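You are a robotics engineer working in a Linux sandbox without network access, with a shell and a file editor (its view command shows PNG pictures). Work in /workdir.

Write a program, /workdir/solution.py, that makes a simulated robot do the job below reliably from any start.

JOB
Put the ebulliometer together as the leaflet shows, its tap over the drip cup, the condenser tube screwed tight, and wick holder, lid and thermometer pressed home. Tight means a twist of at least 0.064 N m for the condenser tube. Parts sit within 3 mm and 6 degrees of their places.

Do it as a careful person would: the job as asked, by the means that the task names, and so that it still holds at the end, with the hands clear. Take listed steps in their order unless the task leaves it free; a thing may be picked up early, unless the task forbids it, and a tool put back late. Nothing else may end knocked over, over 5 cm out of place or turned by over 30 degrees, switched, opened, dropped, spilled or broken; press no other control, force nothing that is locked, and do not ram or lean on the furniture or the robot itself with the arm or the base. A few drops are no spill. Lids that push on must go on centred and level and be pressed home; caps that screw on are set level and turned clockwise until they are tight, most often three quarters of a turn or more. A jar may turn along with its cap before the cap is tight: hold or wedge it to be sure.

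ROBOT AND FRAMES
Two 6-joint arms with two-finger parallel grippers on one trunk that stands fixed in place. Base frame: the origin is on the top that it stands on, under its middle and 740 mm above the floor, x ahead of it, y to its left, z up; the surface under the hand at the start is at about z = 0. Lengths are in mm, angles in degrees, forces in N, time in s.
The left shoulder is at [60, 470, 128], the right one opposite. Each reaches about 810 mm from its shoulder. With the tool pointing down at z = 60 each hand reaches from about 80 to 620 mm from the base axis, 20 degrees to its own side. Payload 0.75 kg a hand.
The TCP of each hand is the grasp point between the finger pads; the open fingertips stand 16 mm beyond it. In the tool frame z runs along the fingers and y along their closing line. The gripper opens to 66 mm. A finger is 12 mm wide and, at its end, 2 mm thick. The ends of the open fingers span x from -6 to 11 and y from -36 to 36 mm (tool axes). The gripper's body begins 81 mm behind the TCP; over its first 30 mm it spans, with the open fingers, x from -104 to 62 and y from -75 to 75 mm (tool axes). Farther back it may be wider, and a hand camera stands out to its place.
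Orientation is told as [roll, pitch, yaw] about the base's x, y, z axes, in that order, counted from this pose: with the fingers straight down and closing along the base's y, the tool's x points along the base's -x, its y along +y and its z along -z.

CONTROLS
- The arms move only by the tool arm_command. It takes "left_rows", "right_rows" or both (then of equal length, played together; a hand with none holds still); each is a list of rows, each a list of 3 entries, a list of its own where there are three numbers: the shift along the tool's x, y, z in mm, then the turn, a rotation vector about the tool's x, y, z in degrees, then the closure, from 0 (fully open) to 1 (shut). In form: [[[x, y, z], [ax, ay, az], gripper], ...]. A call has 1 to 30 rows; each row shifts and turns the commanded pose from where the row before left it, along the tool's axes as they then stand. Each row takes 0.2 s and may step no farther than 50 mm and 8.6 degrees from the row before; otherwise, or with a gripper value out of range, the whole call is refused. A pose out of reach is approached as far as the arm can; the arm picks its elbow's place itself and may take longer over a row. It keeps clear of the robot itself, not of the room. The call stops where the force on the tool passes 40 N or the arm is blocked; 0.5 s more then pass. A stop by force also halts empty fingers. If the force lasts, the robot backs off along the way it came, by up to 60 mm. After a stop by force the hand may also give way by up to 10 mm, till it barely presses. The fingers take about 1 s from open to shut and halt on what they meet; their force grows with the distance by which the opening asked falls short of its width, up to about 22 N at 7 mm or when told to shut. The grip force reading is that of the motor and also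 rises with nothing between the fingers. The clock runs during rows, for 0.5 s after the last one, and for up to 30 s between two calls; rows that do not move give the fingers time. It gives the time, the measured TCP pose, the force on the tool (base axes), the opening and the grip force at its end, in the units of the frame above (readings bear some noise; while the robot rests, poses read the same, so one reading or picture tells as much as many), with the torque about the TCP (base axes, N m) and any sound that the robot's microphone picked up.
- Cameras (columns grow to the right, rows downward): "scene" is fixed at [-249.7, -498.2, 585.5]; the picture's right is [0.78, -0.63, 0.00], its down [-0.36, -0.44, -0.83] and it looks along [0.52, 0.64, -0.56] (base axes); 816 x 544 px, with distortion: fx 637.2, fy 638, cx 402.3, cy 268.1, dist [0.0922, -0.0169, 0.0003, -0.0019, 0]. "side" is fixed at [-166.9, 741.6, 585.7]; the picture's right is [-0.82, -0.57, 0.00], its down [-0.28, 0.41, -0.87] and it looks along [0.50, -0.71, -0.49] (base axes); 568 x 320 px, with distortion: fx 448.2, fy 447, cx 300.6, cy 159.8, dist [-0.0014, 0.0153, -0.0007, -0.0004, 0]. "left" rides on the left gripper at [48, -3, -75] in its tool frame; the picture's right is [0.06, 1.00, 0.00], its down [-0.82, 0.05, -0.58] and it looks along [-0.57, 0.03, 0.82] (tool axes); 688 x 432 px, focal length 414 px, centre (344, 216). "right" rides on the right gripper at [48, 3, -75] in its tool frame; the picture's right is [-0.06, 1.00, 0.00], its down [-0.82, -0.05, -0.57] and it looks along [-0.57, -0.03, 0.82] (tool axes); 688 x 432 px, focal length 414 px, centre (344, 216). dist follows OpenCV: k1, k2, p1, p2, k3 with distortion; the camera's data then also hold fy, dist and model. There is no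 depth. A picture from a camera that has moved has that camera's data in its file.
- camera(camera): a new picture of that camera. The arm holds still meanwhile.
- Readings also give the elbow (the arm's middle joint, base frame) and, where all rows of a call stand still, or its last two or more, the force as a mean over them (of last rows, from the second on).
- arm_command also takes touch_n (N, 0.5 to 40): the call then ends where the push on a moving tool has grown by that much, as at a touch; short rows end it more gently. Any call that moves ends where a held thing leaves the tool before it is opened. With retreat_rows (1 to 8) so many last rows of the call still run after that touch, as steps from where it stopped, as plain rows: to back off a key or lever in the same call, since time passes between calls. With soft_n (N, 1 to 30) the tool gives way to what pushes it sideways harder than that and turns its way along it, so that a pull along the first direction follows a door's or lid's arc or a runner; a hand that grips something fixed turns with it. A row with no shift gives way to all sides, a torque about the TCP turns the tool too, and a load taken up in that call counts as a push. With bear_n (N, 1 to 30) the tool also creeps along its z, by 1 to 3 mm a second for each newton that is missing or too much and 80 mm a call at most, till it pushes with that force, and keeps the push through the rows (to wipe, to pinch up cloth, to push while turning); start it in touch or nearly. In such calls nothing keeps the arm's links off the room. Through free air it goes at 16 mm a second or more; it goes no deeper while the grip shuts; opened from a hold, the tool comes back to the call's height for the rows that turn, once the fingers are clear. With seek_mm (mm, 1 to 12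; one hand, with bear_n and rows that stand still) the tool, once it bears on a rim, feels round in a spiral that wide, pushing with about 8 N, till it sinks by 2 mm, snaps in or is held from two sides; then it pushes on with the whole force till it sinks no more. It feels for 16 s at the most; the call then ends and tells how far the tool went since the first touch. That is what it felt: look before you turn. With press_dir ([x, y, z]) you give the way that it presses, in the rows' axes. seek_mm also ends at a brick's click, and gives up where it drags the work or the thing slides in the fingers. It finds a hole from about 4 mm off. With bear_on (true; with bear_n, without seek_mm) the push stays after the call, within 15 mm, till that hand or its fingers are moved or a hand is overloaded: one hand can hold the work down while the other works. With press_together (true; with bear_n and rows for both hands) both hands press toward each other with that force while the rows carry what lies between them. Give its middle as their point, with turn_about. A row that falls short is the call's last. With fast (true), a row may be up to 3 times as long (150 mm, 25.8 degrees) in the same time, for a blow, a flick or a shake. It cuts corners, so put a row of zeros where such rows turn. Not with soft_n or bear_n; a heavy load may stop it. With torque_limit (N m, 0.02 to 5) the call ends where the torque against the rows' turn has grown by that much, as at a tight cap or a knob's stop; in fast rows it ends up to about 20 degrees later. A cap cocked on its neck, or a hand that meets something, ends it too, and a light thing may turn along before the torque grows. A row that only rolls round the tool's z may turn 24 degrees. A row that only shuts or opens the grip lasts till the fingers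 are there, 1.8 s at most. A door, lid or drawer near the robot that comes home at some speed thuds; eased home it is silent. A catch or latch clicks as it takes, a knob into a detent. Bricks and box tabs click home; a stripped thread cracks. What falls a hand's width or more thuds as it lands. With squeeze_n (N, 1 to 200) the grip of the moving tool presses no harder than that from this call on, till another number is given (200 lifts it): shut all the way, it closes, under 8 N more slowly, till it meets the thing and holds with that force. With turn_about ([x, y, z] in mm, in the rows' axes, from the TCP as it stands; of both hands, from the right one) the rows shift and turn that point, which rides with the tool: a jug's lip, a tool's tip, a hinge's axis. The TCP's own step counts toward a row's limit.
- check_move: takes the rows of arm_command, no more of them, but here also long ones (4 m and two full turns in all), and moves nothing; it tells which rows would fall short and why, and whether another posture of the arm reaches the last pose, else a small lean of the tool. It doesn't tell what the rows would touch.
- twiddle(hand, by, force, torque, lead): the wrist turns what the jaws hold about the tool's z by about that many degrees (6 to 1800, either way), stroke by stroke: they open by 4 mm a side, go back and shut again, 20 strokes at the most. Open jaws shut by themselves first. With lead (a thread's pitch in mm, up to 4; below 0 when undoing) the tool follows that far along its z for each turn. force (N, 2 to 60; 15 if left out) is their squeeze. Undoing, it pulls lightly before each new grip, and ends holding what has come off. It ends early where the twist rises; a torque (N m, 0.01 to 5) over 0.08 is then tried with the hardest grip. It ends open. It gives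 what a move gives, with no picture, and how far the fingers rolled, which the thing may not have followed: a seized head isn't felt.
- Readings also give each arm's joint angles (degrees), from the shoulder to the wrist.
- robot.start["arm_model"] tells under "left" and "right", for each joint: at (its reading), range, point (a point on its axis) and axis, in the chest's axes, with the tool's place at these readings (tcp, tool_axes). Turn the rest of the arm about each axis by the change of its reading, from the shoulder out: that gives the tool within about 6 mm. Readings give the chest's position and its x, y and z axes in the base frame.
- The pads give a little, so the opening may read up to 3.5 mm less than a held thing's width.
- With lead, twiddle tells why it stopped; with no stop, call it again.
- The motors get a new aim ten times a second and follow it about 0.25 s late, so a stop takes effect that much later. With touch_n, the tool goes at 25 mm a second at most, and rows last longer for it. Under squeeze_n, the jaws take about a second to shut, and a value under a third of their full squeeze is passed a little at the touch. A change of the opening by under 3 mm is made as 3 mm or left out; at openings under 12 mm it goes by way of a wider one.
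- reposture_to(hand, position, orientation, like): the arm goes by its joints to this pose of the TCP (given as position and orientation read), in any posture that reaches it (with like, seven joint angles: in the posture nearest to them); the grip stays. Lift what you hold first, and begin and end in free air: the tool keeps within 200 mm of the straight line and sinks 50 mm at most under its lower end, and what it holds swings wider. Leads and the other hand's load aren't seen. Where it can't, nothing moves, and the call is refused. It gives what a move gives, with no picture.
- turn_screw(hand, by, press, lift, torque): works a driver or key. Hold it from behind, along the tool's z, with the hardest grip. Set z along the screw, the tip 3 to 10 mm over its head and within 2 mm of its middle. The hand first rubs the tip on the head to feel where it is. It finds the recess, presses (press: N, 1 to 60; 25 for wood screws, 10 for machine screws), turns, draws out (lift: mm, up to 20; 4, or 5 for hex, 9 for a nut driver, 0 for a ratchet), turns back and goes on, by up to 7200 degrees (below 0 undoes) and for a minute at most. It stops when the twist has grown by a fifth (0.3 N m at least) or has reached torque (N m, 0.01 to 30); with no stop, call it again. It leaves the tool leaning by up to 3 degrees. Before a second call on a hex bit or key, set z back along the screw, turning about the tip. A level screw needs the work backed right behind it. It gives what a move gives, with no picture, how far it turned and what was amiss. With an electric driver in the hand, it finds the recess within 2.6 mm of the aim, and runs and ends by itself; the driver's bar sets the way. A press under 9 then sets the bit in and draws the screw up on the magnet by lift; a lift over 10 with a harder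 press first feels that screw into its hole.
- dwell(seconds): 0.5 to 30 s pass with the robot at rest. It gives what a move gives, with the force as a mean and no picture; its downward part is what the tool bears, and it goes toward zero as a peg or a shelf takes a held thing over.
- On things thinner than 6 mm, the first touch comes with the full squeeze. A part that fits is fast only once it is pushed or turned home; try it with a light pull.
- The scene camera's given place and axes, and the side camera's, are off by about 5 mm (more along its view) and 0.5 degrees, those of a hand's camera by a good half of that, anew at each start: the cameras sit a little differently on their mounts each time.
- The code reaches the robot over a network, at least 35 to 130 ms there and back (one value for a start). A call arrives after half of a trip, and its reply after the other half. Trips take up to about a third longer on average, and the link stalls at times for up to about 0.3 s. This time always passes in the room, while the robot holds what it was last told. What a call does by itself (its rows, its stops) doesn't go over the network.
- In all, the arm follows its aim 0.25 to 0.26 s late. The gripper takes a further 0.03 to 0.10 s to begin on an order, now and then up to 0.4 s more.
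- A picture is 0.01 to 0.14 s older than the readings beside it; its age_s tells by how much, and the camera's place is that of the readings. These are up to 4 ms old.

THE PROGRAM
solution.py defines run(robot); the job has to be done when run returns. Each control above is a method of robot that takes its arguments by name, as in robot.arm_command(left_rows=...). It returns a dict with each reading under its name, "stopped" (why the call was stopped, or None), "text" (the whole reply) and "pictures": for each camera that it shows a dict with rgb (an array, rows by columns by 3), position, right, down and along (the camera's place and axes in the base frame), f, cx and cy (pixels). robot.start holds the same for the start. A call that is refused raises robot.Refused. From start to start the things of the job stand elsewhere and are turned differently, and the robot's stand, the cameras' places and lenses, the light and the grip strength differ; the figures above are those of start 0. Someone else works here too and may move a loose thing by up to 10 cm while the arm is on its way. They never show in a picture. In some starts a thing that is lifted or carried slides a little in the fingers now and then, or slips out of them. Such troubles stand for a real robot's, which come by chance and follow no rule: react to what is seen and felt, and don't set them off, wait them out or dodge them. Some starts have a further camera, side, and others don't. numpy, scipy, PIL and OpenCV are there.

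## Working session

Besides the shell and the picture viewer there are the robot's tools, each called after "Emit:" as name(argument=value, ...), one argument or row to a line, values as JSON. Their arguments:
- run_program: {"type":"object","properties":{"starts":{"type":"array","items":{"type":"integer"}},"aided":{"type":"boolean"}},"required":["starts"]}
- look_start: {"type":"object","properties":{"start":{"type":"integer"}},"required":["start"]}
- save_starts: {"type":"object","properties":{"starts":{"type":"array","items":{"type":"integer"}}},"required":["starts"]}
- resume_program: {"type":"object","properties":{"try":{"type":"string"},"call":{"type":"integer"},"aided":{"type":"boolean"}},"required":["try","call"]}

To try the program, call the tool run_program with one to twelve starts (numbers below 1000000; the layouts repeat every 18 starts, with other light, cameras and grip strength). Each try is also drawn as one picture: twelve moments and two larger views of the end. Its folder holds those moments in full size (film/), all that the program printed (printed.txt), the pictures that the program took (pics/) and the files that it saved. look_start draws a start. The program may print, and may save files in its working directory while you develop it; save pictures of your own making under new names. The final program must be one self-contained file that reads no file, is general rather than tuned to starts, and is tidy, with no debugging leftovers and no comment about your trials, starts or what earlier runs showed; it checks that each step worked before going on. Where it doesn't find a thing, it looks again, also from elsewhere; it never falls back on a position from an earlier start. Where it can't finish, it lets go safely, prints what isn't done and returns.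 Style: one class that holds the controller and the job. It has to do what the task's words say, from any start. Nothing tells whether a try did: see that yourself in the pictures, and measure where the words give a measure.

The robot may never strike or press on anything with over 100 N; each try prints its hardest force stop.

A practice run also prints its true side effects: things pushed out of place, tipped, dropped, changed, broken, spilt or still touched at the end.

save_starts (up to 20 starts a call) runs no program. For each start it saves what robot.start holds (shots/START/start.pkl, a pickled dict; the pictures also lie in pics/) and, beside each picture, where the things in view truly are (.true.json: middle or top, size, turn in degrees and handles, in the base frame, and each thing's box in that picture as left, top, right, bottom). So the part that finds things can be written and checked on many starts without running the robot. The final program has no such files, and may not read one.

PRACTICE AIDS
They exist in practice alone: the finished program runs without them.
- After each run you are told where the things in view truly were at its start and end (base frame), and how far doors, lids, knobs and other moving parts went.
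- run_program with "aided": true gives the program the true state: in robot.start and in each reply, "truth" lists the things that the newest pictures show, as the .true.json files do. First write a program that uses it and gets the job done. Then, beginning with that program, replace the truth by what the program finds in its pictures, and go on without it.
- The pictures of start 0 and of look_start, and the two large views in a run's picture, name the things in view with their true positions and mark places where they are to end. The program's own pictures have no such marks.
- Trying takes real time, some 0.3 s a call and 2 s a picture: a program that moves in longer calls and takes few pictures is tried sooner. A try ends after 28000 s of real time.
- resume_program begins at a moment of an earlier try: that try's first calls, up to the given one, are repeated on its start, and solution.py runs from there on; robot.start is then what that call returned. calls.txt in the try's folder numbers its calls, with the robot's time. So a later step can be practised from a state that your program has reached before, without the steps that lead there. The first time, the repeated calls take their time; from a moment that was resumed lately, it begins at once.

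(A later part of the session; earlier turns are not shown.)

```bash
cd /workdir && cat src/e_motion.py src/z_run.py
```

```text
    # ------------------------------------------------------------ moving

    def joints_for(self, hand, tool):
        return true_joints(hand, tool, self.error[hand])

    def load_balls(self, hand):
        """Balls round what a hand holds, in its tool frame."""
        return np.vstack([np.zeros((0, 4))] + [moved_balls(self.poses[name], SHAPES[name].balls)
                                               for name, holder in self.holder.items() if holder == hand])

    def clearance(self, hand, joints):
        """The least room round an arm and its load, for each row of joints."""
        frames = self.frames(hand, joints)
        balls = np.concatenate([arm_balls(frames, self.gap(hand)), moved_balls(frames[2], self.load_balls(hand))], -2)
        return self.room(hand, balls).min(-1)

    def room(self, hand, balls, ignore=(), other_joints=None):
        """How far each ball of an arm keeps from the table, the things and the rest of the robot."""
        centres, other = balls[..., :3], OTHER[hand]
        room = np.minimum(centres[..., 2], WALL - centres[..., 0])
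        for name in self.poses:
            if name not in ignore and self.holder.get(name) != hand:
                local, form = placed(inv(self.where(name)), centres), SHAPES[name]
                near = norm(local - form.centre, axis=-1) < form.radius + 110
                room[near] = np.minimum(room[near], distance_to_shape(form, local[near]))
        obstacles = np.vstack([FIXED_BALLS, arm_balls(self.frames(other, other_joints), self.gap(other)) + [0, 0, 0, 15]])
        squares = (centres * centres).sum(-1)[..., None] - 2 * centres @ obstacles[:, :3].T + (obstacles[:, :3] ** 2).sum(1)
        room = np.minimum(room, (np.sqrt(squares.clip(0)) - obstacles[:, 3]).min(-1))
        return room - balls[..., 3]

    def send(self, hand, rows, **options):
        self.reading = self.robot.arm_command(**{hand + "_rows": rows}, **options)
        self.snapped |= "snap" in str(self.reading.get("heard"))
        return self.reading["stopped"]

    def play(self, hand, path, rest=0, **options):
        """Sends the steps between the rows of joints, then some rows of rest. Tells why it stopped."""
        tools = link_frames(hand, np.vstack([path] + [path[-1]] * rest))[2]
        rows = [[step[:3].tolist(), np.degrees(step[3:]).tolist(), self.closure[hand]]
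                for step in untwist(inv(tools[:-1]) @ tools[1:])]
        before = self.joints(hand)
        for index in range(0, len(rows), 30):
            if self.send(hand, rows[index:index + 30], **options):
                break
        self.lead[hand] = self.lead[hand] + path[-1] - path[0] - (self.joints(hand) - before)
        return self.reading["stopped"]

    def move(self, hand, change, pace=40.0, rest=1, **options):
        """Changes the joints through free air, along a straight line between them."""
        before = self.joints(hand)
        tools = link_frames(hand, before + np.linspace(0, 1, 21)[:, None] * change)[2]
        steps = untwist(inv(tools[:-1]) @ tools[1:])
        count = int(20 * max(norm(steps[:, :3], axis=1).max() / pace, norm(steps[:, 3:], axis=1).max() / radians(8))) + 1
        shares = np.linspace(0, 1, count + 1) if count < 3 else np.r_[0, np.linspace(0.4, count - 0.4, count + 1) / count, 1]
        stopped = self.play(hand, before + shares[:, None] * change, rest, **options)
        moved = self.joints(hand) - before
        self.lead[hand] = np.where(abs(moved) > radians(0.15), np.sign(moved) * JOINT_PLAY,
                                   self.lead[hand].clip(-JOINT_PLAY, JOINT_PLAY))
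        return stopped

    def step_to(self, hand, goal, **options):
        """One move toward the joints of the goal, with the play of each joint taken up."""
        change = goal - self.joints(hand)
        taken_up = (np.sign(change) * JOINT_PLAY - self.lead[hand]) * (abs(change) / radians(0.1)).clip(0, 1) ** 2
        return self.move(hand, change + taken_up, **options)

    def settle(self, hand, tool, point=np.zeros(3), across=0.5, up=1.5, tries=6):
        """Brings a point of the tool to where it lies at this pose of the tool, and tells if it got there."""
        for _ in range(tries + 1):
            miss = (placed(self.tool(hand), point[None]) - placed(tool, point[None]))[0]
            if norm(miss[:2]) < across and abs(miss[2]) < up and norm(untwist(inv(tool) @ self.tool(hand))[3:]) < radians(0.6):
                return True
            goal = self.joints_for(hand, tool)
            if _ == tries or np.isnan(goal).any() or self.step_to(hand, goal, pace=15):
                return False

    def glide(self, hand, tool, pace=15.0):
        """Moves the tool along a straight line."""
        start = self.tool(hand)
        change = untwist(inv(start) @ tool)
        count = int(max(norm(change[:3]) / pace, norm(change[3:]) / radians(5))) + 1
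        path = self.joints_for(hand, start @ twist(np.linspace(0, 1, count + 1)[:, None] * change))
        if np.isnan(path).any():
            raise RuntimeError("the way leads out of reach")
        heading = np.sign(path[1] - path[0]) * JOINT_PLAY
        path[1:] += (heading - self.lead[hand]) * (abs(path[-1] - path[0]) / radians(0.3)).clip(0, 1)
        stopped = self.play(hand, path, rest=1)
        moved = self.joints(hand) - path[0]
        self.lead[hand] = np.where(abs(moved) > radians(0.15), np.sign(moved) * JOINT_PLAY,
                                   self.lead[hand].clip(-JOINT_PLAY, JOINT_PLAY))
        return stopped

    def route(self, hand, goal):
        """Joint waypoints that lead to the goal with room to spare, or None."""
        nodes = [self.joints(hand), goal]
        shares = np.linspace(0, 1, 17)[:, None]
        if self.clearance(hand, nodes[0] + shares * (goal - nodes[0])).min() > 40:
            return [goal]
        for end in nodes[:2]:
            tool = self.frames(hand, end)[2]
            inward = unit((SHOULDER[hand] - tool[:3, 3]) * [1, 1, 0])
            options = [self.joints_for(hand, pose(up * Z + back * inward) @ tool)
                       for up, back in ((50, 0), (20, 70), (110, 40), (170, 130))]
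            nodes += [option for option in options if joint_margin(option) > 0] + [np.r_[end[0], PARKED[1:5], end[5]]]
        nodes = np.array(nodes)
        first, second = np.triu_indices(len(nodes), 1)
        paths = nodes[first, None] + shares * (nodes[second] - nodes[first])[:, None]
        room = self.clearance(hand, paths)
        lengths = norm(np.diff(self.frames(hand, paths)[2][..., :3, 3], axis=1), axis=2).sum(1)
        costs = np.full((len(nodes),) * 2, np.inf)
        costs[first, second] = costs[second, first] = np.where(
            room.min(1) > min(8, room[0, 0] - 2, room[0, -1] - 2),
            120 + lengths * (1 + (((45 - room).clip(0) / 12) ** 4).mean(1)), np.inf)
        previous = shortest_path(costs, indices=1, return_predecessors=True)[1]
        waypoints, index = [], previous[0]
        while index >= 0:
            waypoints.append(nodes[index])
            index = previous[index]
        return waypoints or None

    def travel(self, hand, goal):
        waypoints = self.route(hand, goal)
        if waypoints is None:
            raise RuntimeError(f"the {hand} arm finds no free way")
        for waypoint in waypoints:
            stopped = self.move(hand, waypoint - self.joints(hand), pace=30 if hand in self.holder.values() else 45,
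                                rest=int(waypoint is waypoints[-1]))
            if stopped:
                raise RuntimeError(f"the {hand} arm was stopped: {stopped}")

    def set_gap(self, hand, gap, **options):
        self.closure[hand] = float(np.clip(1 - gap / OPEN, 0, 1))
        self.play(hand, self.joints(hand)[None], rest=2, **options)

    def park(self, hand):
        if abs(self.joints(hand) - PARKED).max() > 0.1:
            self.travel(hand, PARKED)

    # ------------------------------------------------------------ looking

    def shoot(self, hand):
        return self.add_view(self.robot.camera(camera=hand)["pictures"][hand], hand)

    def look(self, hand):
        return self.observe_all(self.shoot(hand))

    def lookouts(self, hand, point, dips, distances):
        """The joints at which a hand has room to face a point with its camera."""
        heading, dip, distance = (grid.ravel() for grid in np.meshgrid(HEADINGS, radians(dips), distances))
        tools = pointing(heading, radians(55) - dip)
        cameras = tools @ MOUNT[hand]
        tools[:, :3, 3] = point - cameras[:, :3, 3] - distance[:, None] * cameras[:, :3, 2]
        joints = self.joints_for(hand, tools)
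        joints = joints[joint_margin(joints) > radians(4)]
        return joints[self.clearance(hand, joints) > 28]

    def views_round(self, point):
        """Pictures of the table round a point, from directions as unlike as the free hands allow."""
        views, eyes = [], []
        for hand in sorted(SIDE.keys() - self.holder.values(), key=lambda side: norm(SHOULDER[side] - point)):
            if OTHER[hand] not in self.holder.values():
                self.park(OTHER[hand])
            options = self.lookouts(hand, point, (40, 55, 70), (330, 400))
            for _ in range(2 if len(options) else 0):
                places = self.frames(hand, options)[3][:, :3, 3]
                index = np.argmax(np.min([norm(places - eye, axis=1) for eye in eyes or [point]], 0) + 0.5 * places[:, 2])
                if self.route(hand, options[index]):
                    self.travel(hand, options[index])
                    views.append(self.shoot(hand))
                eyes.append(places[index])
        return views

    def relocate(self, name):
        """Finds again a thing that has been moved or dropped, and with it all that stands on it."""
        last = self.poses.pop(name, None)
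        riders = {"foot": self.built[1:], "rack": [part for part in RACKED if part not in self.origin]}.get(name, [])
        offsets = {rider: inv(last) @ self.poses.pop(rider) for rider in riders if rider in self.poses}
        views = [] if last is None else self.views_round(last[:3, 3] * [1, 1, 0])
        found = self.find(name, views) or self.find(name, views + self.sweep())
        if not found and last is not None:
            self.assume(name, last, spread(5, tilt=3))
        for rider, offset in offsets.items():
            self.assume(rider, self.poses[name] @ offset, spread(0.7, 0.3, 0.5), name)
        if not found:
            raise RuntimeError(f"the {name} is nowhere to be seen")
        self.lost.discard(name)

    def sweep(self):
        """Pictures of the whole table from both hands, taken from above all that stands on it."""
        views = []
        for hand, side in SIDE.items():
            self.park(OTHER[hand])
            for heading, reach, height, twirl, lean in SWEEP:
                tool = (pose(SHOULDER[hand] * [1, 1, 0]) @ spin(2, side * radians(heading)) @ shift(reach, 0, height)
                        @ pointing(side * radians(twirl), radians(lean)))
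                goal = self.joints_for(hand, tool)
                if self.clearance(hand, goal[None])[0] > 30:
                    self.travel(hand, goal)
                    views.append(self.shoot(hand))
        return views

    def survey(self):
        """Finds all things and calibrates both arms on them."""
        for hand in SIDE:
            self.move(hand, (PARKED - self.joints(hand)) * [0, 1, 1, 1, 1, 0], rest=0)
        views = self.sweep()
        for name in SEARCH_ORDER:
            self.find(name, views)
        self.cov = np.diag(np.r_[ARM_DOUBT, ARM_DOUBT, np.zeros(6 * len(SHAPES))] ** 2)
        for name, frame in self.poses.items():
            if name in RACKED:
                self.assume(name, frame, spread(0.5, 0.4, 0.4, 0), "rack" if "rack" in self.poses else None)
            else:
                self.assume(name, frame, spread(5, 0.05, 0.05, 0 if SHAPES[name].round else 2))
        for view in views:
            self.observe_all(view)
        self.lost = SHAPES.keys() - self.poses.keys() - {"leaflet"}



def run(robot):
    Assembler(robot).assemble()
```

```bash
cd /workdir && cat src/f_skills.py
```

```text
    # ------------------------------------------------------------ watching a part

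    def seat(self, name):
        return self.where(STEPS[name].base) @ STEPS[name].seat

    def misfit(self, name):
        """The twist of a part from its seat; a round part has no turn."""
        offset = inv(self.seat(name)) @ self.where(name)
        yaw = 0 if SHAPES[name].round else np.arctan2(offset[1, 0], offset[0, 0])
        return np.r_[offset[:3, 3], -offset[1, 2], offset[0, 2], yaw]

    def misfit_slopes(self, name):
        base = STEPS[name].base
        return self.slopes(name) - adjoint(inv(self.where(name)) @ self.where(base)) @ self.slopes(base)

    def doubt(self, slopes):
        """The uncertainty of a twist as one length."""
        return np.sqrt(np.diag(slopes @ self.cov @ slopes.T) @ [1, 1, 0.4, 8 ** 2, 8 ** 2, 15 ** 2])

    def look_at(self, hand, name, used):
        """Takes the picture that tells most about a part and its seat, from a place not yet used."""
        point = placed(self.seat(name), np.array([[0, 0, max(self.misfit(name)[2], 0) + 12]]))[0]
        options = [joints for joints in self.lookouts(hand, point, (14, 27, 42), (170, 220, 290, 380))
                   if all(norm(joints - other) > 0.35 for other in used)]
        before, slopes, doubts = self.belief(), self.misfit_slopes(name), []
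        for joints in options:
            view = SimpleNamespace(**vars(self.open_view[hand]))
            view.joints = {hand: joints, OTHER[hand]: self.joints(OTHER[hand])}
            view.gaps = {side: self.gap(side) for side in SIDE}
            self.drift(view.joints)
            self.foresee(view, STEPS[name].base)
            self.foresee(view, name)
            doubts.append(self.doubt(slopes) * (1 + 0.03 * norm(joints - self.joints(hand))))
            self.restore(before)
        for index in np.argsort(doubts)[:4]:
            if self.route(hand, options[index]):
                used.append(options[index])
                self.travel(hand, options[index])
                return self.look(hand)

    def inspect(self, hand, name, enough, least=1):
        """Looks at a part from the side till its offset from its seat is known; tells if it is."""
        used = []
        for count in range(4):
            if count >= least and self.doubt(self.misfit_slopes(name)) < enough:
                return True
            self.look_at(hand, name, used)
        return self.doubt(self.misfit_slopes(name)) < enough + 0.5

    # ------------------------------------------------------------ planning a grip

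    def effort(self, hand, tools, gap, ignore=()):
        """A price for tool poses that grows near obstacles and the joints' limits."""
        joints = self.joints_for(hand, tools)
        margin = np.degrees(joint_margin(joints))
        prices = np.full(margin.shape, np.inf)
        reached = margin > 1.5
        if reached.any():
            balls = arm_balls(self.frames(hand, joints[reached]), gap)
            room = self.room(hand, balls, ignore, PARKED)
            crowding = (np.exp(-room.clip(0) / (1 + 0.3 * balls[..., 3])) * balls[..., 3] / 4).sum(-1)
            prices[reached] = np.where(room.min(-1) > -1, crowding + 6 * np.exp(-margin[reached] / 9), np.inf)
        return prices

    def access(self, hand, tools, gap, ignore=()):
        """The price of reaching each tool pose, and the shift of the tool by which it best backs off."""
        prices = np.array([sum(self.effort(hand, tools @ pose(share * way), gap, ignore) for share in (0.5, 1)) / 2
                           for way in WAYS_BACK])
        return self.effort(hand, tools, gap, ignore) + prices.min(0), WAYS_BACK[prices.argmin(0)]

    def plan(self, name, start, goal, arrival, any_turn):
        """The hand and grip that take a part best from one pose to another, and its turn there."""
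        gap, best = min(OPEN, STEPS[name].width + 22), SimpleNamespace(price=np.inf)
        holds = grips(STEPS[name].tips, LEANS[:, None], HEADINGS)
        for hand in SIDE:
            taking, ways = self.access(hand, start @ holds, gap)
            taking += self.effort(hand, shift(z=LIFT) @ start @ holds, gap, [name]) + 0.8 * LEANS[:, None] ** 2
            leaving = self.access(hand, goal @ holds, gap, [name])[0] + self.effort(hand, goal @ arrival @ holds, gap, [name])
            if name == "chimney":
                taking[:, abs(np.cos(HEADINGS)) > 0.8] = np.inf  # a finger would be on the slot
            for turn in range(len(HEADINGS) if any_turn else 1):
                prices = taking + np.roll(leaving, -turn, 1)
                index = np.unravel_index(prices.argmin(), prices.shape)
                if prices[index] < best.price:
                    best = SimpleNamespace(price=prices[index], hand=hand, grip=holds[index], way=ways[index], gap=gap,
                                           turn=spin(2, HEADINGS[turn]))
        return best

    def plan_fitting(self, name, start):
        return self.plan(name, start, self.seat(name), STEPS[name].arrival, SHAPES[name].round)

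    def plan_stopover(self, name):
        """A free place on the table by way of which a part gets to its seat, with the grip that takes it there."""
        spots = np.array([(x, y, 8) for x in range(140, 420, 30) for y in range(-210, 211, 30)], float)
        apart = np.min([distance_to_shape(SHAPES[other], placed(inv(self.where(other)), spots))
                        for other in self.poses if other != name], 0)
        merit = np.minimum(apart, 110) - 0.15 * norm(spots[:, :2] - (230, 0), axis=1)
        best = (np.inf, None, None)
        for index in np.argsort(-merit)[:12:4]:
            for yaw in [0] if SHAPES[name].round else HEADINGS[::4]:
                spot = shift(*spots[index, :2]) @ spin(2, yaw)
                plan = self.plan(name, self.where(name), spot, shift(z=LIFT), SHAPES[name].round)
                if plan.price < best[0]:
                    kept, self.poses[name] = self.poses[name], spot
                    price = plan.price + self.plan_fitting(name, spot).price
                    self.poses[name] = kept
                    best = min(best, (price, spot, plan), key=lambda option: option[0])
            if best[0] < 25:
                break
        return best

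    # ------------------------------------------------------------ taking and leaving

    def reach(self, name, plan):
        """Brings the open fingers round a thing, looking at it on the way."""
        hand = plan.hand
        self.park(OTHER[hand])
        self.travel(hand, self.joints_for(hand, self.where(name) @ plan.grip @ pose(plan.way)))
        self.unsettle([name], spread(1.5, 0.2))
        self.confirm(hand, name)
        self.closure[hand] = 1 - plan.gap / OPEN
        for share in (0.6, 0.35, 0.15):
            self.step_to(hand, self.joints_for(hand, self.where(name) @ plan.grip @ pose(share * plan.way)), pace=15, rest=0)
        self.settle(hand, self.where(name) @ plan.grip, PAD[:3, 3], 1.5, 1.5, 3)
        self.confirm(hand, name)
        self.settle(hand, self.where(name) @ plan.grip, PAD[:3, 3], 1.1, 1.1, 4)

    def confirm(self, hand, name):
        fit = self.look(hand)[name]
        if not fit or fit.support < GOOD_SUPPORT:
            self.lost.add(name)
            raise RuntimeError(f"the {name} is not where it was")

    def check_grip(self, name):
        if abs(self.gap(self.holder[name]) - STEPS[name].width + 1.2) > 4:
            raise RuntimeError(f"the fingers do not hold the {name}")

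    def take(self, name, plan):
        hand = plan.hand
        self.note("plan", name, plan)
        self.reach(name, plan)
        self.origin[name] = self.where(name)
        self.hand_over(name, hand)
        self.set_gap(hand, 0, squeeze_n=STEPS[name].squeeze)
        self.poses[name] = shift(y=-(self.poses[name] @ plan.grip @ PAD)[1, 3]) @ self.poses[name]
        self.loosen(name, 0.5)
        self.check_grip(name)
        self.glide(hand, shift(z=LIFT) @ self.tool(hand), pace=8)
        self.check_grip(name)

    def loosen(self, name, slide):
        """Allows for a slide of a held thing along the pads."""
        doubt = np.diag(np.r_[1, 0.4, 1, radians([0.6, 1.5, 0.6])] * slide) ** 2
        self.unsettle([name], doubt, inv(self.poses[name]) @ PAD)

    def carry(self, name, frame):
        """Brings a held thing to a pose and sees how it then sits in the fingers."""
        hand = self.holder[name]
        self.travel(hand, self.joints_for(hand, self.tool_for(name, frame)))
        self.check_grip(name)
        self.loosen(name, 2.5)
        self.look(hand)

    def release(self, name):
        hand = self.holder[name]
        self.bear(name, [2, 0])
        self.hand_over(name, None)
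        self.set_gap(hand, min(OPEN, STEPS[name].width + 22))
        self.back_off(hand)
        self.unsettle([name], spread(1.2, 1.5, 1.5, 0 if SHAPES[name].round else 2))

    def back_off(self, hand):
        way = self.access(hand, self.tool(hand)[None], self.gap(hand))[1][0]
        self.glide(hand, self.tool(hand) @ pose(way), pace=10)
        self.set_gap(hand, OPEN)

    def put_down(self, name, frame):
        self.carry(name, shift(z=LIFT) @ frame)
        self.glide(self.holder[name], self.tool_for(name, shift(z=25) @ frame))
        self.feed(name, frame, 20 if name in RACKED else 4)
        self.release(name)

    # ------------------------------------------------------------ fitting

    def tool_for(self, name, frame):
        """The tool pose at which a held thing has this pose."""
        return frame @ inv(self.poses[name])

    def feed(self, name, seat, entry):
        """Lowers a held part along the axis of a seat, in small steps, till it rests on something.
        Above the entry it is steered; below, the fit guides it."""
        hand, behind, height = self.holder[name], 0.0, (inv(seat) @ self.where(name))[2, 3]
        while height > -6 and behind < 12:
            stride = 3.0 if height > entry - 5 else np.clip(height - 8, 3, 12)
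            aim = seat @ shift(z=height - stride)
            if height < entry - 4:
                aim = pose(-stride * seat[:3, 2]) @ self.where(name)
            self.step_to(hand, self.joints_for(hand, self.tool_for(name, aim)), pace=15, rest=0)
            self.check_grip(name)
            sunk = height - (inv(seat) @ self.where(name))[2, 3]
            behind, height = max(behind + stride - sunk, 0), height - sunk
            self.note("feed", name, behind)
            if behind > 3.2 and sunk < 1 and height < entry + 3:
                self.bear(name, [8])
                sunk = height - (inv(seat) @ self.where(name))[2, 3]
                behind, height = 0.0, height - sunk
                if sunk < 1.5:
                    return

    def tool_slopes(self, hand):
        """How the tool shifts and turns, in the base's axes, with each joint."""
        tools = link_frames(hand, self.joints(hand) + np.vstack([np.zeros(6), 1e-5 * np.eye(6)]))[2]
        return np.c_[tools[1:, :3, 3] - tools[0, :3, 3], untwist(tools[1:] @ inv(tools[0]))[:, 3:]] / 1e-5

    def bear(self, name, forces):
        """Pushes a held part straight down with each force in turn, by straining the soft joints."""
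        hand = self.holder[name]
        start = self.tool(hand)
        for force in forces:
            tool, joints = self.tool(hand), self.joints(hand)
            wanted = force * np.r_[Z, np.cross((self.where(name) - tool)[:3, 3], Z)]
            felt = np.r_[self.reading[hand + "_contact_force"], 1000 * np.array(self.reading[hand + "_ft_torque"])]
            level = self.joints_for(hand, shift(z=tool[2, 3] - start[2, 3]) @ start)
            self.play(hand, np.linspace(joints, level + self.tool_slopes(hand) @ (felt - wanted) / JOINT_STIFFNESS, 3), rest=1)
            self.lead[hand] = np.zeros(6)
            self.note("bear", name, force)

    def press(self, name):
        """Pushes harder and harder till the part snaps home."""
        for force in range(12, 37, 4):
            if not self.snapped:
                self.bear(name, [force])

    def insert(self, name, turn):
        """Lowers a held part into its seat while the other hand watches; tries anew where it sticks."""
        hand, rule = self.holder[name], STEPS[name]
        other = OTHER[hand]
        self.carry(name, self.seat(name) @ rule.arrival @ turn)
        self.unsettle(self.built, spread(1.5, 0, 0, 0.7))
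        if not self.inspect(other, name, 1.3):
            raise RuntimeError(f"the {name} or its seat does not show")
        self.note("arrived", name)
        for aside in NUDGES:
            self.glide(hand, self.tool_for(name, self.seat(name) @ shift(z=rule.entry + 11) @ turn), pace=10)
            self.loosen(name, 0.4)
            self.look(other)
            self.inspect(other, name, 0.58)
            self.note("hover", name)
            self.snapped = False
            self.feed(name, self.seat(name) @ shift(*aside) @ turn, rule.entry)
            self.loosen(name, 1)
            self.look(other)
            self.note("fed", name)
            if rule.press and self.misfit(name)[2] < rule.entry - 2.5:
                self.press(name)
                self.loosen(name, 1)
                self.look(other)
                self.note("pressed", name)
            if self.snapped if rule.press else self.misfit(name)[2] < rule.rest + 2.5:
                return
            self.bear(name, [0])
            self.glide(hand, shift(z=rule.entry + 11 - self.misfit(name)[2]) @ self.tool(hand), pace=8)
            self.check_grip(name)
            self.loosen(name, 1.5)
            self.unsettle(self.built, spread(1, 0, 0, 0.5))
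        raise RuntimeError(f"the {name} does not go in")

    def is_seated(self, name, rest=0.0):
        misfit = self.misfit(name)
        return norm(misfit[:2]) < 3.2 and abs(misfit[2] - rest) < 2 and norm(misfit[3:5]) < radians(5) and abs(misfit[5]) < radians(9)

    def fit_part(self, name):
        if name not in self.holder:
            plan = self.plan_fitting(name, self.where(name))
            if plan.price > 20 and name not in RACKED:
                price, spot, first = self.plan_stopover(name)
                if price < plan.price:
                    self.take(name, first)
                    self.put_down(name, spot @ first.turn)
                    plan = self.plan_fitting(name, self.where(name))
            if plan.price == np.inf:
                raise RuntimeError(f"no hand can take the {name} to its seat")
            self.turn = plan.turn
            self.take(name, plan)
        other = OTHER[self.holder[name]]
        self.insert(name, self.turn)
        self.release(name)
        self.unsettle(self.built + [name], spread(1, 0, 0, 0.5))
        self.look(other)
        seen = self.inspect(other, name, 0.8, least=0)
        self.note("released", name)
        if not seen:
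            self.lost.add(name)
        if not seen or not self.is_seated(name, STEPS[name].rest):
            raise RuntimeError(f"the {name} is not in its seat")
        self.built.append(name)

    # ------------------------------------------------------------ screwing

    def plan_collar(self):
        """The hand and grip that take the tube's collar with the wrist on its axis."""
        holds = COLLAR @ pointing(HEADINGS, 0)
        best = SimpleNamespace(price=np.inf)
        for hand in SIDE:
            prices, ways = self.access(hand, self.where("tube") @ holds, COLLAR_GAP)
            index = prices.argmin()
            if prices[index] < best.price:
                best = SimpleNamespace(price=prices[index], hand=hand, grip=holds[index], way=ways[index], gap=COLLAR_GAP)
        if best.price == np.inf:
            raise RuntimeError("no hand reaches the tube's collar")
        return best

    def roll(self, hand, angle, rows, sink=0.0, **options):
        """Turns the wrist clockwise by so many degrees. Gives the twist that it then bears."""
        self.send(hand, [[[0, 0, sink / rows], [0, 0, angle / rows], self.closure[hand]]] * rows, **options)
        return -np.dot(self.reading[hand + "_ft_torque"], self.tool(hand)[:3, 2])

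    def wrist(self, hand):
        return SIDE[hand] * self.reading[hand + "_joint angles"][-1]

    def wind(self, hand, angle):
        """Turns the open fingers round the collar to this angle of the wrist."""
        self.set_gap(hand, COLLAR_GAP)
        self.roll(hand, angle - self.wrist(hand), int(abs(angle - self.wrist(hand)) / 23) + 1)

    def track_boiler(self, hand):
        """Sees where the turning has taken tube, boiler and chimney."""
        self.unsettle(["tube"], spread(0.3, 1, 0.7, 0))
        self.unsettle(["boiler", "tube"], spread(0.6, 0.1, 0.2, 4))
        self.unsettle(["chimney", "boiler", "tube"], spread(0.6, 0.1, 0.2, 2))
        self.look(hand)

    def tighten(self, hand):
        """Turns the collar, stroke by stroke, till it bears the twist. Ends with the collar in the fingers."""
        idle = 0.04
        for _ in range(8):
            self.wind(hand, -135)
            self.track_boiler(OTHER[hand])
            collar = self.where("tube") @ COLLAR
            self.settle(hand, pose(collar[:3, 3], self.tool(hand)[:3, :3]), 12 * Z, 1.2, 1.5, 3)
            self.set_gap(hand, 0, squeeze_n=200)
            twisting = self.roll(hand, 270, 30, 0.75 * PITCH, torque_limit=0.12)
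            self.note("stroke", "tube", (twisting, self.wrist(hand)))
            if not self.reading["stopped"] and twisting < idle + 0.07:
                idle = (idle + twisting) / 2
                continue
            for _ in range(8):
                if twisting > idle + TIGHT:
                    return True
                twisting = self.roll(hand, 3, 1)
                self.note("snug", "tube", (twisting, self.wrist(hand)))
        return False

    def turn_back(self, hand):
        """Brings chimney and boiler, which have turned along, back in line with the foot."""
        other = OTHER[hand]
        self.roll(hand, -3, 1)
        self.track_boiler(other)
        for name in ("tube", "boiler"):
            self.hand_over(name, hand)
        for yaw in (SLOT_PLAY, 0, 0, 0):
            now = self.where("boiler")
            turn = np.arctan2(*(inv(self.where("foot")) @ now)[1::-1, 0])
            self.note("back", "boiler", np.degrees(turn))
            if yaw == 0 and abs(turn) < radians(1.5):
                break
            self.glide(hand, self.tool_for("boiler", now @ spin(2, yaw - turn)))
            self.track_boiler(other)
        for name in ("tube", "boiler"):
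            self.hand_over(name, None)

    def screw_tube(self):
        plan = self.plan_collar()
        self.note("plan", "tube", plan)
        self.reach("tube", plan)
        hand, wrist = plan.hand, self.wrist(plan.hand)
        self.look_at(OTHER[hand], "tube", [])
        tight = self.tighten(hand)
        self.turn_back(hand)
        self.wind(hand, wrist)
        self.back_off(hand)
        self.track_boiler(OTHER[hand])
        self.inspect(OTHER[hand], "tube", 0.8)
        for name in ("chimney", "boiler", "tube"):
            self.note("screwed", name)
        if not tight or not self.is_seated("tube"):
            raise RuntimeError("the tube is not screwed home")

    # ------------------------------------------------------------ the whole job

    def recover(self):
        """Frees the hands after a mishap and finds again what has gone astray."""
        for name, hand in list(self.holder.items()):
            if name in self.built or abs(self.gap(hand) - STEPS[name].width + 1.2) > 4:
                self.hand_over(name, None)
                if name not in self.built:
                    self.lost.add(name)
        for hand in SIDE:
            if hand not in self.holder.values() and self.gap(hand) < OPEN - 2:
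                self.set_gap(hand, min(OPEN, self.gap(hand) + 15))
                self.back_off(hand)
        for name in SEARCH_ORDER:
            if name in self.lost and name not in self.holder:
                self.relocate(name)

    def attempt(self, action, *arguments):
        for _ in range(5):
            try:
                self.recover()
                action(*arguments)
                return True
            except (RuntimeError, self.robot.Refused) as trouble:
                print(f"Trying again: {trouble}.")
                self.note("TROUBLE", "", trouble)
        return False

    def withdraw(self):
        """Puts back what is still held and takes the hands away."""
        for name in list(self.holder):
            self.attempt(self.put_down, name, self.origin[name])
        for hand in SIDE:
            self.attempt(self.park, hand)

    def assemble(self):
        self.survey()
        to_do = [(f"fitting the {name}", self.fit_part, name) for name in STEPS]
        to_do.insert(list(STEPS).index("tube") + 1, ("screwing the tube tight", self.screw_tube))
        while to_do and self.attempt(*to_do[0][1:]):
            to_do.pop(0)
            self.note("CHECKPOINT", "")
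        self.withdraw()
        print("Not done: " + ", ".join(entry[0] for entry in to_do) + "." if to_do else "The ebulliometer is assembled.")

    def note(self, *words):
        pass
```

```bash
cd /workdir && for f in tools/core.py tools/dev.py tools/devlib.py tools/notes.py tools/zoom.py tools/t3.py tools/truth.py exp/full.py tools/dimfit.py tools/t2.py; do echo "## $f"; cat $f; done; ls runs | tail -12; ls shots
```

```text
## tools/core.py
import sys,pickle,time,glob;sys.path.insert(0,'/workdir/tools')
from truth import truth,NAMES
exec(compile(''.join(open(f).read() for f in sorted(glob.glob('/workdir/src/[a-y]_*.py'))),'/workdir/view/built.py','exec'))
open('/workdir/view/built.py','w').write(''.join(open(f).read() for f in sorted(glob.glob('/workdir/src/[a-y]_*.py'))))
np.set_printoptions(precision=2,suppress=True,linewidth=200)
exec(open('/workdir/tools/devlib.py').read())
def loadlog(run):
    if not run.startswith('runs/'): run=sorted(glob.glob('/workdir/runs/%03d_*'%int(run.split(':')[0])+(('start'+run.split(':')[1]) if ':' in run else '')))[0]
    L=pickle.load(open(run+'/log.pkl','rb'))
    for k,a,r in L[1:]:
        for p in (r.get('pictures') or {}).values(): p['rgb']=cv2.imdecode(p['rgb'],1)
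    return L
class End(BaseException): pass
class Replay:
    Refused=type('Refused',(Exception,),{})
    def __init__(s,L,stop=None): s.L=L;s.start=L[0][2];s.i=0;s.stop=stop or len(L)-1;s.truth={}
    def __getattr__(s,k):
        def call(**a):
            if s.i>=s.stop: raise End
            s.i+=1;kk,aa,r=s.L[s.i]
            if kk!=k: print('DIVERGED at',s.i,k,kk);raise End
            for t in r.get('truth') or []:
                if t['name'] in TN: s.truth[TN[t['name']]]=t
            return r
        return call
def survey_views(L,n=18):
    A=Assembler(SimpleNamespace(start=L[0][2]));V=[];T={}
    for k,a,r in L[1:]:
        if k=='camera':
            V.append(A.add_view(r['pictures'][a['camera']],a['camera']));T.update({TN[t['name']]:tpose(t) for t in r.get('truth') or [] if t['name'] in TN})
            if len(V)==n: break
        elif 'left_position' in r: A.reading=r
    return A,V,T
## tools/dev.py


# ======== development harness
import pickle as _pk, time as _time, traceback as _tb, sys as _sys, os as _os
np.set_printoptions(precision=1,suppress=True,linewidth=200)
class Logged:
    def __init__(s,robot): s.r=robot;s.start=robot.start;s.Refused=robot.Refused;s.log=[('start',{},robot.start)];s.truth={};s.note(robot.start);s.base=0;s.notes=[]
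    def note(s,r):
        for t in r.get('truth') or []:
            if t['name'] in TN: s.truth[TN[t['name']]]=t
    def __getattr__(s,k):
        def call(**a):
            r=getattr(s.r,k)(**a);s.note(r);c=dict(r)
            if c.get('pictures'): c['pictures']={h:{**p,'rgb':cv2.imencode('.png',p['rgb'])[1]} for h,p in c['pictures'].items()}
            s.log.append((k,a,c))
            if r.get('stopped') or r.get('heard'): s.notes.append('#%d STOP %s HEARD %s'%(s.n(),r.get('stopped'),r.get('heard')))
            return r
        return call
    def n(s): return s.base+len(s.log)-1
    def save(s): _pk.dump(s.log,open('log.pkl','wb'));open('notes.txt','w').write('\n'.join(s.notes)+'\n')
def state_of(A):
    return _pk.dumps({k:v for k,v in vars(A).items() if k not in('robot','reading') and not callable(v)})
def checkpoint(A,label):
    R=A.robot;open('state_%d.pkl'%R.n(),'wb').write(state_of(A));R.notes.append('#%d CHECKPOINT %s'%(R.n(),label))
def resume(A,path):
    vars(A).update(_pk.load(open('/workdir/runs/'+path,'rb')));A.robot.base=int(path.split('_')[-1][:-4])
def true_misfit(R,n):
    b=STEPS[n].base
    if n not in R.truth or b not in R.truth: return ''
    o=inv(tpose(R.truth[b])@STEPS[n].seat)@tpose(R.truth[n]);d=(tpose(R.truth[n])-tpose(R.truth[b])@STEPS[n].seat)[:3,3]
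    return 'T%s tilt %s yaw %.0f'%(d,R.truth[n]['tilt'],np.degrees(np.arctan2(o[1,0],o[0,0])))
def note(A,what,n,x=None):
    if what=='CHECKPOINT': return checkpoint(A,str(A.built))
    R=A.robot;h=A.holder.get(n);s='#%d %.0fs %s %s '%(R.n(),_time.time()-R.t0,what,n)
    if what=='plan': s+='%s lean %.0f price %.1f way %s'%(x.hand,np.degrees(np.arccos(-x.grip[2,2])),x.price,x.way) if x.price<np.inf else 'NONE'
    elif n in STEPS and n in A.poses and STEPS[n].base in A.poses:
        m=A.misfit(n);s+='w%s a%s sd %.2f '%(A.seat(n)[:3,:3]@m[:3],np.degrees(m[3:]),A.doubt(A.misfit_slopes(n)))
        if what in('feed','bear'): s+='x %.1f '%x
        else: s+=true_misfit(R,n)+(' '+(x if isinstance(x,str) else str(np.round(x,2).tolist())) if x is not None else '')
        if h: s+=' F%s gap %.1f'%(np.array(A.reading.get(h+'_mean force') or A.reading[h+'_contact_force']),A.gap(h))
    else: s+=str(x)
    R.notes.append(s);open('notes.txt','w').write('\n'.join(R.notes)+'\n')
Assembler.note=note
_obs=Assembler.observe_all
def observe_all(A,v):
    f=_obs(A,v);R=A.robot
    if isinstance(R,Logged):
        R.notes.append('#%d   view %s '%(R.n(),v.hand[0])+' '.join('%s %.2f/%d'%(n[:4],x.support,x.count) for n,x in f.items() if x))
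        if getattr(A,'drawing',0):
            R.records.append((len(R.log)-1,v.hand,v.joints,v.gaps,{h:e.copy() for h,e in A.error.items()},dict(A.poses),dict(A.holder),{n:x.support for n,x in f.items() if x}))
    return f
Assembler.observe_all=observe_all
def run(robot):
    R=Logged(robot);A=Assembler(R);R.t0=_time.time();R.records=[]
    try: experiment(A,R)
    except Exception: _tb.print_exc(file=_sys.stdout)
    finally:
        R.save();_pk.dump(R.records,open('records.pkl','wb'))
## tools/devlib.py
TN={'ebulliometer foot':'foot','spirit lamp':'lamp','slotted chimney':'chimney','copper boiler':'boiler','cooling jacket':'jacket','drip cup':'cup','wick holder':'wick','condenser tube':'tube','jacket lid':'lid','thermometer':'thermometer','thermometer holder':'rack','ebulliometer leaflet':'leaflet'}
def tpose(t):
    n=TN[t['name']];return pose([*t['centre'][:2],t['foot_top_z'][0]])@spin(2,radians(t['yaw']))@shift(y={'boiler':17,'foot':20}.get(n,0))
def draw(A,v,sc=1.5,flip=True):
    rgb=(v.colour@inv(OPPONENT.T)).clip(0,255);im=(255*(rgb[...,::-1]/255.)**.75).astype(np.uint8)
    im[~v.free,0]=np.maximum(im[~v.free,0],110);im=cv2.resize(im,None,fx=sc,fy=sc,interpolation=cv2.INTER_CUBIC);cam=A.frames(v.hand,v.joints[v.hand])[3]
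    for n in A.poses:
        M=inv(cam)@A.where(n,v.joints);P,D=A.visible_edges(v,n,M)
        for q in project(v,placed(M,P)): cv2.circle(im,tuple(np.rint(((q+.5)*sc-.5)*8).astype(int)),7,(255,0,255),-1,cv2.LINE_AA,3)
    return np.ascontiguousarray(im[::-1,::-1]) if flip else im
def sheet(ims,cols=2,out='/workdir/view/a.png'):
    ims=list(ims);ims+=[0*ims[0]]*(-len(ims)%cols);cv2.imwrite(out,np.vstack([np.hstack(ims[i:i+cols]) for i in range(0,len(ims),cols)]))
## tools/notes.py
import re,sys,glob
a=sys.argv[1].split(':');d=sorted(glob.glob('/workdir/runs/%03d_*'%int(a[0])+('start'+a[1] if len(a)>1 else '')))[0]
keep=sys.argv[2].split(',') if len(sys.argv)>2 else [];lo,hi=(int(x) for x in (sys.argv[3:5] or (0,9999)))
for l in open(d+'/notes.txt'):
    if not l.strip() or not lo<=int(l.split()[0][1:])<=hi: continue
    if ' view ' in l:
        w=[a+' '+b for a,b in re.findall(r'(\w+) (\d\.\d\d/\d+)',l) if a in keep or 'all' in keep]
        if w: print(' '.join(l.split()[:3]+w))
    elif 'nofeed' not in keep or not(' feed ' in l or ' bear ' in l): print(l.rstrip())
## tools/zoom.py
# zoom.py run name cols scale half call... : crops round a part, raw and with the fitted edges
exec(open('tools/core.py').read())
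def records(run):
    L=loadlog(run);d=sorted(glob.glob('/workdir/runs/%03d_*'%int(run.split(':')[0])+(('start'+run.split(':')[1]) if ':' in run else '')))[0]
    out={}
    for i,hand,joints,gaps,err,poses,holder,sup in pickle.load(open(d+'/records.pkl','rb')):
        if L[i][0]=='camera': out[i]=(L[i][2],hand,joints,gaps,err,poses,holder,sup)
    return out
def rebuild(rec):
    r,hand,joints,gaps,err,poses,holder,sup=rec
    A=Assembler.__new__(Assembler);A.error,A.poses,A.holder=err,poses,holder
    v=make_view(r['pictures'][hand],hand,joints,gaps);mask_fingers(v,MOUNT[hand]@twist(err[hand][18:]));return A,v
if __name__=='__main__' and 'zoom' in sys.argv[0]:
    R=records(sys.argv[1]);n,_,zz=sys.argv[2].partition(':');cols=int(sys.argv[3]);size=int(sys.argv[4]);half=float(sys.argv[5]);ims=[]
    for c in sys.argv[6:]:
        i=min(R,key=lambda k:abs(k-int(c)));A,v=rebuild(R[i]);cam=A.frames(v.hand,v.joints[v.hand])[3]
        p=placed(inv(cam)@A.where(n,v.joints),np.array([[0,0,float(zz)]]) if zz else SHAPES[n].centre[None])[0];u=project(v,p);sc=size/(2*half*v.focal/p[2])
        M=np.array([[-sc,0,size/2+sc*u[0]],[0,-sc,size/2+sc*u[1]]]);im=cv2.warpAffine((255*(R[i][0]['pictures'][v.hand]['rgb'][...,::-1]/255.)**.7).astype(np.uint8),M,(size,size),flags=cv2.INTER_CUBIC);o=im.copy()
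        for m in A.poses:
            F=inv(cam)@A.where(m,v.joints);P,D=A.visible_edges(v,m,F)
            for q in project(v,placed(F,P)): cv2.circle(o,tuple(np.rint((M@[*q,1])*8).astype(int)),9,(255,0,255) if m==n else (255,255,0),-1,cv2.LINE_AA,3)
        cv2.putText(im,'%d %s'%(i,v.hand),(3,14),0,.45,(0,255,255),1);ims.append(np.vstack([im,o]))
    sheet(ims,cols)
## tools/t3.py
exec(open('tools/core.py').read())
import json
def world(k):
    st=pickle.load(open(f'shots/{k}/start.pkl','rb'));A=Assembler(SimpleNamespace(start=st))
    for f in glob.glob(f'shots/{k}/pics/*.true.json'):
        for t in json.load(open(f))['things']:
            if t['name'] in TN: A.poses[TN[t['name']]]=tpose(t)
    return A
if __name__=='__main__':
  for k in map(int,sys.argv[1:] or range(18)):
    A=world(k);out=[];t0=time.time()
    for n in STEPS:
        if n not in A.poses: out.append(n+' ??');A.poses[n]=A.seat(n);continue
        p=A.plan(n,A.where(n),A.seat(n),STEPS[n].arrival)
        out.append('%s %s'%(n[:4],'NONE' if p.price==np.inf else '%s%d/%.0f'%(p.hand[0],round(np.degrees(np.arccos(-p.grip[2,2]))),p.price)));A.poses[n]=A.seat(n)
    print(k,' '.join(out),'%.0fs'%(time.time()-t0))
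## tools/truth.py
import json,glob
NAMES={'ebulliometer foot':'foot','spirit lamp':'lamp','slotted chimney':'chimney','copper boiler':'boiler','cooling jacket':'jacket','drip cup':'cup','wick holder':'wick','condenser tube':'tube','jacket lid':'lid','thermometer':'thermo','thermometer holder':'rack','ebulliometer leaflet':'leaflet'}
def truth(s):
    T={}
    for f in glob.glob(f'/workdir/shots/{s}/pics/*.true.json'):
        for t in json.load(open(f))['things']: T[NAMES.get(t['name'],t['name'])]=t
    return T
if __name__=='__main__':
    for s in range(18):
        T=truth(s);print(s,' '.join('%s(%d,%d%s)'%(n[:4],*t['centre'][:2],',%d'%t['yaw'] if n in('foot','chimney','boiler','rack','leaflet') else '') for n,t in T.items() if n not in('wick','tube','thermo')))
## exp/full.py
def experiment(A,R):
    s=A.survey
    def survey(): s();R.notes.clear();A.drawing=2;print('lost',A.lost);checkpoint(A,'survey')
    A.survey=survey;A.assemble()
## tools/dimfit.py
# batch fit of per-primitive corrections.  records: list of (run, view, errors, {name:(key,pose,holder)})
def prim_basis(e):
    """list of (label, dE) for one primitive"""
    n=len(e);z=np.zeros((n,7));out=[]
    if abs(e[:,6]).max()>0:
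        d=z.copy();d[:,6]=np.sign(e[:,6]);out.append(('rho',d))
    c=e[:,:3].mean(0);flat=np.ptp(e[:,2])<1e-6;straight=np.ptp(e[:,3:6],axis=0).max()<1e-6
    if flat:
        d=z.copy();d[:,2]=1;out.append(('z',d))
        if not straight:
            d=z.copy();d[:,0]=e[:,4];d[:,1]=-e[:,3];out.append(('r',d))
    if not(straight and abs(e[0,3])>.9): d=z.copy();d[:,0]=1;out.append(('x',d))
    if not(straight and abs(e[0,4])>.9): d=z.copy();d[:,1]=1;out.append(('y',d))
    return out
def describe(e):
    c=e[:,:3].mean(0);flat=np.ptp(e[:,2])<1e-6;straight=np.ptp(e[:,3:6],axis=0).max()<1e-6
    if flat and not straight: return 'ring r%.1f z%.1f (%.0f,%.0f)'%(np.hypot(*(e[:,:2]-c[:2]).T).mean(),c[2],c[0],c[1])
    return 'line rho%.1f (%.0f,%.0f,%.0f)'%(abs(e[0,6]),*c)
def dimfit(records,names,sigs=(2,1.5,1.5,1.2,1,1,1,1),near=330):
    par=[];base={n:SHAPES[n].samples.copy() for n in SHAPES};B={n:[] for n in SHAPES};own={}
    for n in SHAPES:
        o=0;own[n]=np.concatenate([[k]*len(e) for k,e in enumerate(SHAPES[n].edges)])
        for k,e in enumerate(SHAPES[n].edges):
            for lab,d in prim_basis(e):
                if lab in'xy' and n not in('foot','boiler','leaflet') or n=='foot' and lab=='x' or n=='rack' and k!=1: continue
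                D=np.zeros_like(base[n]);D[o:o+len(e)]=d;B[n].append((len(par),D));par.append((n,k,lab))
            o+=len(e)
    sd=np.array([.05 if (l=='z' and base[n][own[n]==k,2].max()<.1) else .1 if l in'xy' and abs(base[n][own[n]==k,:2].mean(0)).max()<3.5 else 1.5 for n,k,l in par])
    th=np.zeros(len(par));idx={};N=len(par);x={};pri=[sd]
    def slot(key,s,v0):
        nonlocal N
        if key not in idx: idx[key]=np.arange(N,N+len(s));N+=len(s);pri.append(s);x[key]=v0
    keep=np.r_[0:12,18:24];P0={};A=Assembler.__new__(Assembler)
    for i,(run,v,err,things) in enumerate(records):
        for h in SIDE: slot((run,h),ARM_DOUBT[keep],err[h][keep].copy());slot((i,'loc',h),ARM_DOUBT[12:18],err[h][12:18].copy())
        for n,(key,T,hold) in things.items():
            flat=abs(T[2,3])<.3 and not hold
            slot((run,key),np.r_[3,3,.02,2e-4,2e-4,.03] if flat else np.r_[3,3,3,.03,.03,.03],np.zeros(6));P0.setdefault((run,key),T)
    pri=np.concatenate(pri)
    for sig in sigs:
        H=np.diag(1/pri**2);cur=np.zeros(N);cur[:len(par)]=th
        for k in idx: cur[idx[k]]=x[k]
        b=-cur/pri**2;hit={};rs=[]
        now={n:base[n]+sum(th[j]*D for j,D in B[n]) for n in SHAPES}
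        for i,(run,v,err,things) in enumerate(records):
            A.error={h:np.r_[x[run,h][:12],x[i,'loc',h],x[run,h][12:]] for h in SIDE}
            A.poses={n:P0[run,k]@twist(x[run,k]) for n,(k,T,hold) in things.items()};A.holder={n:t[2] for n,t in things.items() if t[2]}
            cam=A.frames(v.hand,v.joints[v.hand])[3];S={h:error_slopes(h,v.joints[h],A.error[h]) for h in SIDE}
            for n,(key,T,hold) in things.items():
                if n not in v.good: continue
                M=inv(cam)@A.where(n,v.joints);P,D=A.visible_edges(v,n,M)
                if len(P)<10: continue
                eye=inv(M)[:3,3];E=SHAPES[n].samples;allp=edge_points(E,eye);k=norm(P[:,None]-allp[None],axis=2).argmin(1);E=now[n];P=edge_points(E[k],eye)
                u,nn,J=edge_slopes(v,M,P,D);d,w=edge_offsets(v,u,nn,sig);dist=norm(placed(M,P),axis=1)
                if dist.mean()<near or n=='leaflet':
                    for q in set(own[n][k]): m=own[n][k]==q;hit.setdefault((n,q),[]).append((m.sum(),w[m].sum(),(w*d*d)[m].sum()))
                w=w*np.minimum(1,(200/dist)**2);rs.append(np.c_[d,w])
                Jc=-J@adjoint(inv(M))@S[v.hand][1];cols=[idx[run,key],idx[run,v.hand],idx[i,'loc',v.hand]];Js=[J,Jc[:,keep],Jc[:,12:18]]
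                if hold:
                    Jh=J@adjoint(inv(A.poses[n]))@S[hold][0]
                    if hold==v.hand: Js[1]=Js[1]+Jh[:,keep];Js[2]=Js[2]+Jh[:,12:18]
                    else: cols+=[idx[run,hold],idx[i,'loc',hold]];Js+=[Jh[:,keep],Jh[:,12:18]]
                cols.append([j for j,_ in B[n]]);Js.append(np.array([((edge_points(E[k]+.01*Dd[k],eye)-P)*J[:,:3]).sum(1)/.01 for _,Dd in B[n]]).T)
                c=np.concatenate(cols).astype(int);J=np.hstack(Js);H[np.ix_(c,c)]+=J.T@(J*w[:,None]);b[c]+=J.T@(w*d)
        s=solve(H,b);th+=s[:len(par)];rs=np.vstack(rs)
        for k in idx: x[k]=x[k]+s[idx[k]]
    print('rms',np.sqrt((rs[:,0]**2*rs[:,1]).sum()/rs[:,1].sum()).round(3),'loc',np.std([x[k] for k in x if len(k)==3 and k[2]==records[k[0]][1].hand],0)*[1,1,1,57,57,57])
    sg=np.sqrt(np.diag(inv(H)))
    for n in names:
        for k,e in enumerate(SHAPES[n].edges):
            h=np.sum(hit.get((n,k),[(1e-9,0,0)]),0)
            if h[0]>.5: print('%s %s n%d %.2f %.2f'%(n[:4],describe(e),h[0],h[1]/h[0],np.sqrt(h[2]/(h[1]+1e-9))),' '.join('%s%+.2f%s'%(l,th[j],'?'*int(sg[j]>.3)) for j,(m,q,l) in enumerate(par) if m==n and q==k and sd[j]>.2))
    for n in SHAPES: SHAPES[n].samples=base[n]
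    return x
## tools/t2.py
exec(open('tools/core.py').read());exec(open('tools/dimfit.py').read())
def old_records(runs):
  R=[]
  for run in runs:
    L=pickle.load(open(run+'/log.pkl','rb'));A=Assembler(SimpleNamespace(start=L[0]['reply']))
    pics=[e for e in L if e['kind']=='pic' and e['hand'] in SIDE];keys={};cur={};V=[]
    for e in pics:
        A.reading=e['reply'];v=A.add_view(e['pic'],e['hand'])
        for t in e['truth']:
            n=TN.get(t['name'])
            if n and (n not in cur or norm(tpose(t)-cur[n])>3): cur[n]=tpose(t);keys[n]=(n,len(V));A.assume(n,cur[n],spread(.6,.5 if n in RACKED else .05,.3 if n in RACKED else .05,.5))
        for n in sorted(A.poses,key=lambda n:n!='foot'): A.observe(v,n)
        v.good=[n for n,f in A.observe_all(v).items() if f and f.support>.4];v.distance=None;V.append(v)
        R.append((run,v,{h:A.error[h].copy() for h in SIDE},{n:(keys[n],A.poses[n],None) for n in A.poses}))
    for r in R[::-1]:
        if r[0]==run:
            for h in SIDE: r[2][h][:12]=A.error[h][:12];r[2][h][18:]=A.error[h][18:]
  return R
if __name__=='__main__': x=dimfit(old_records(sys.argv[1:]),list(SHAPES))
008_start4
009_start4
010_start13
011_start1
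012_start1
013_start1
014_start1
015_start1
016_start0
016_start2
016_start3
016_start4
0
1
10
11
12
13
14
15
16
17
2
3
4
5
6
7
8
9
```

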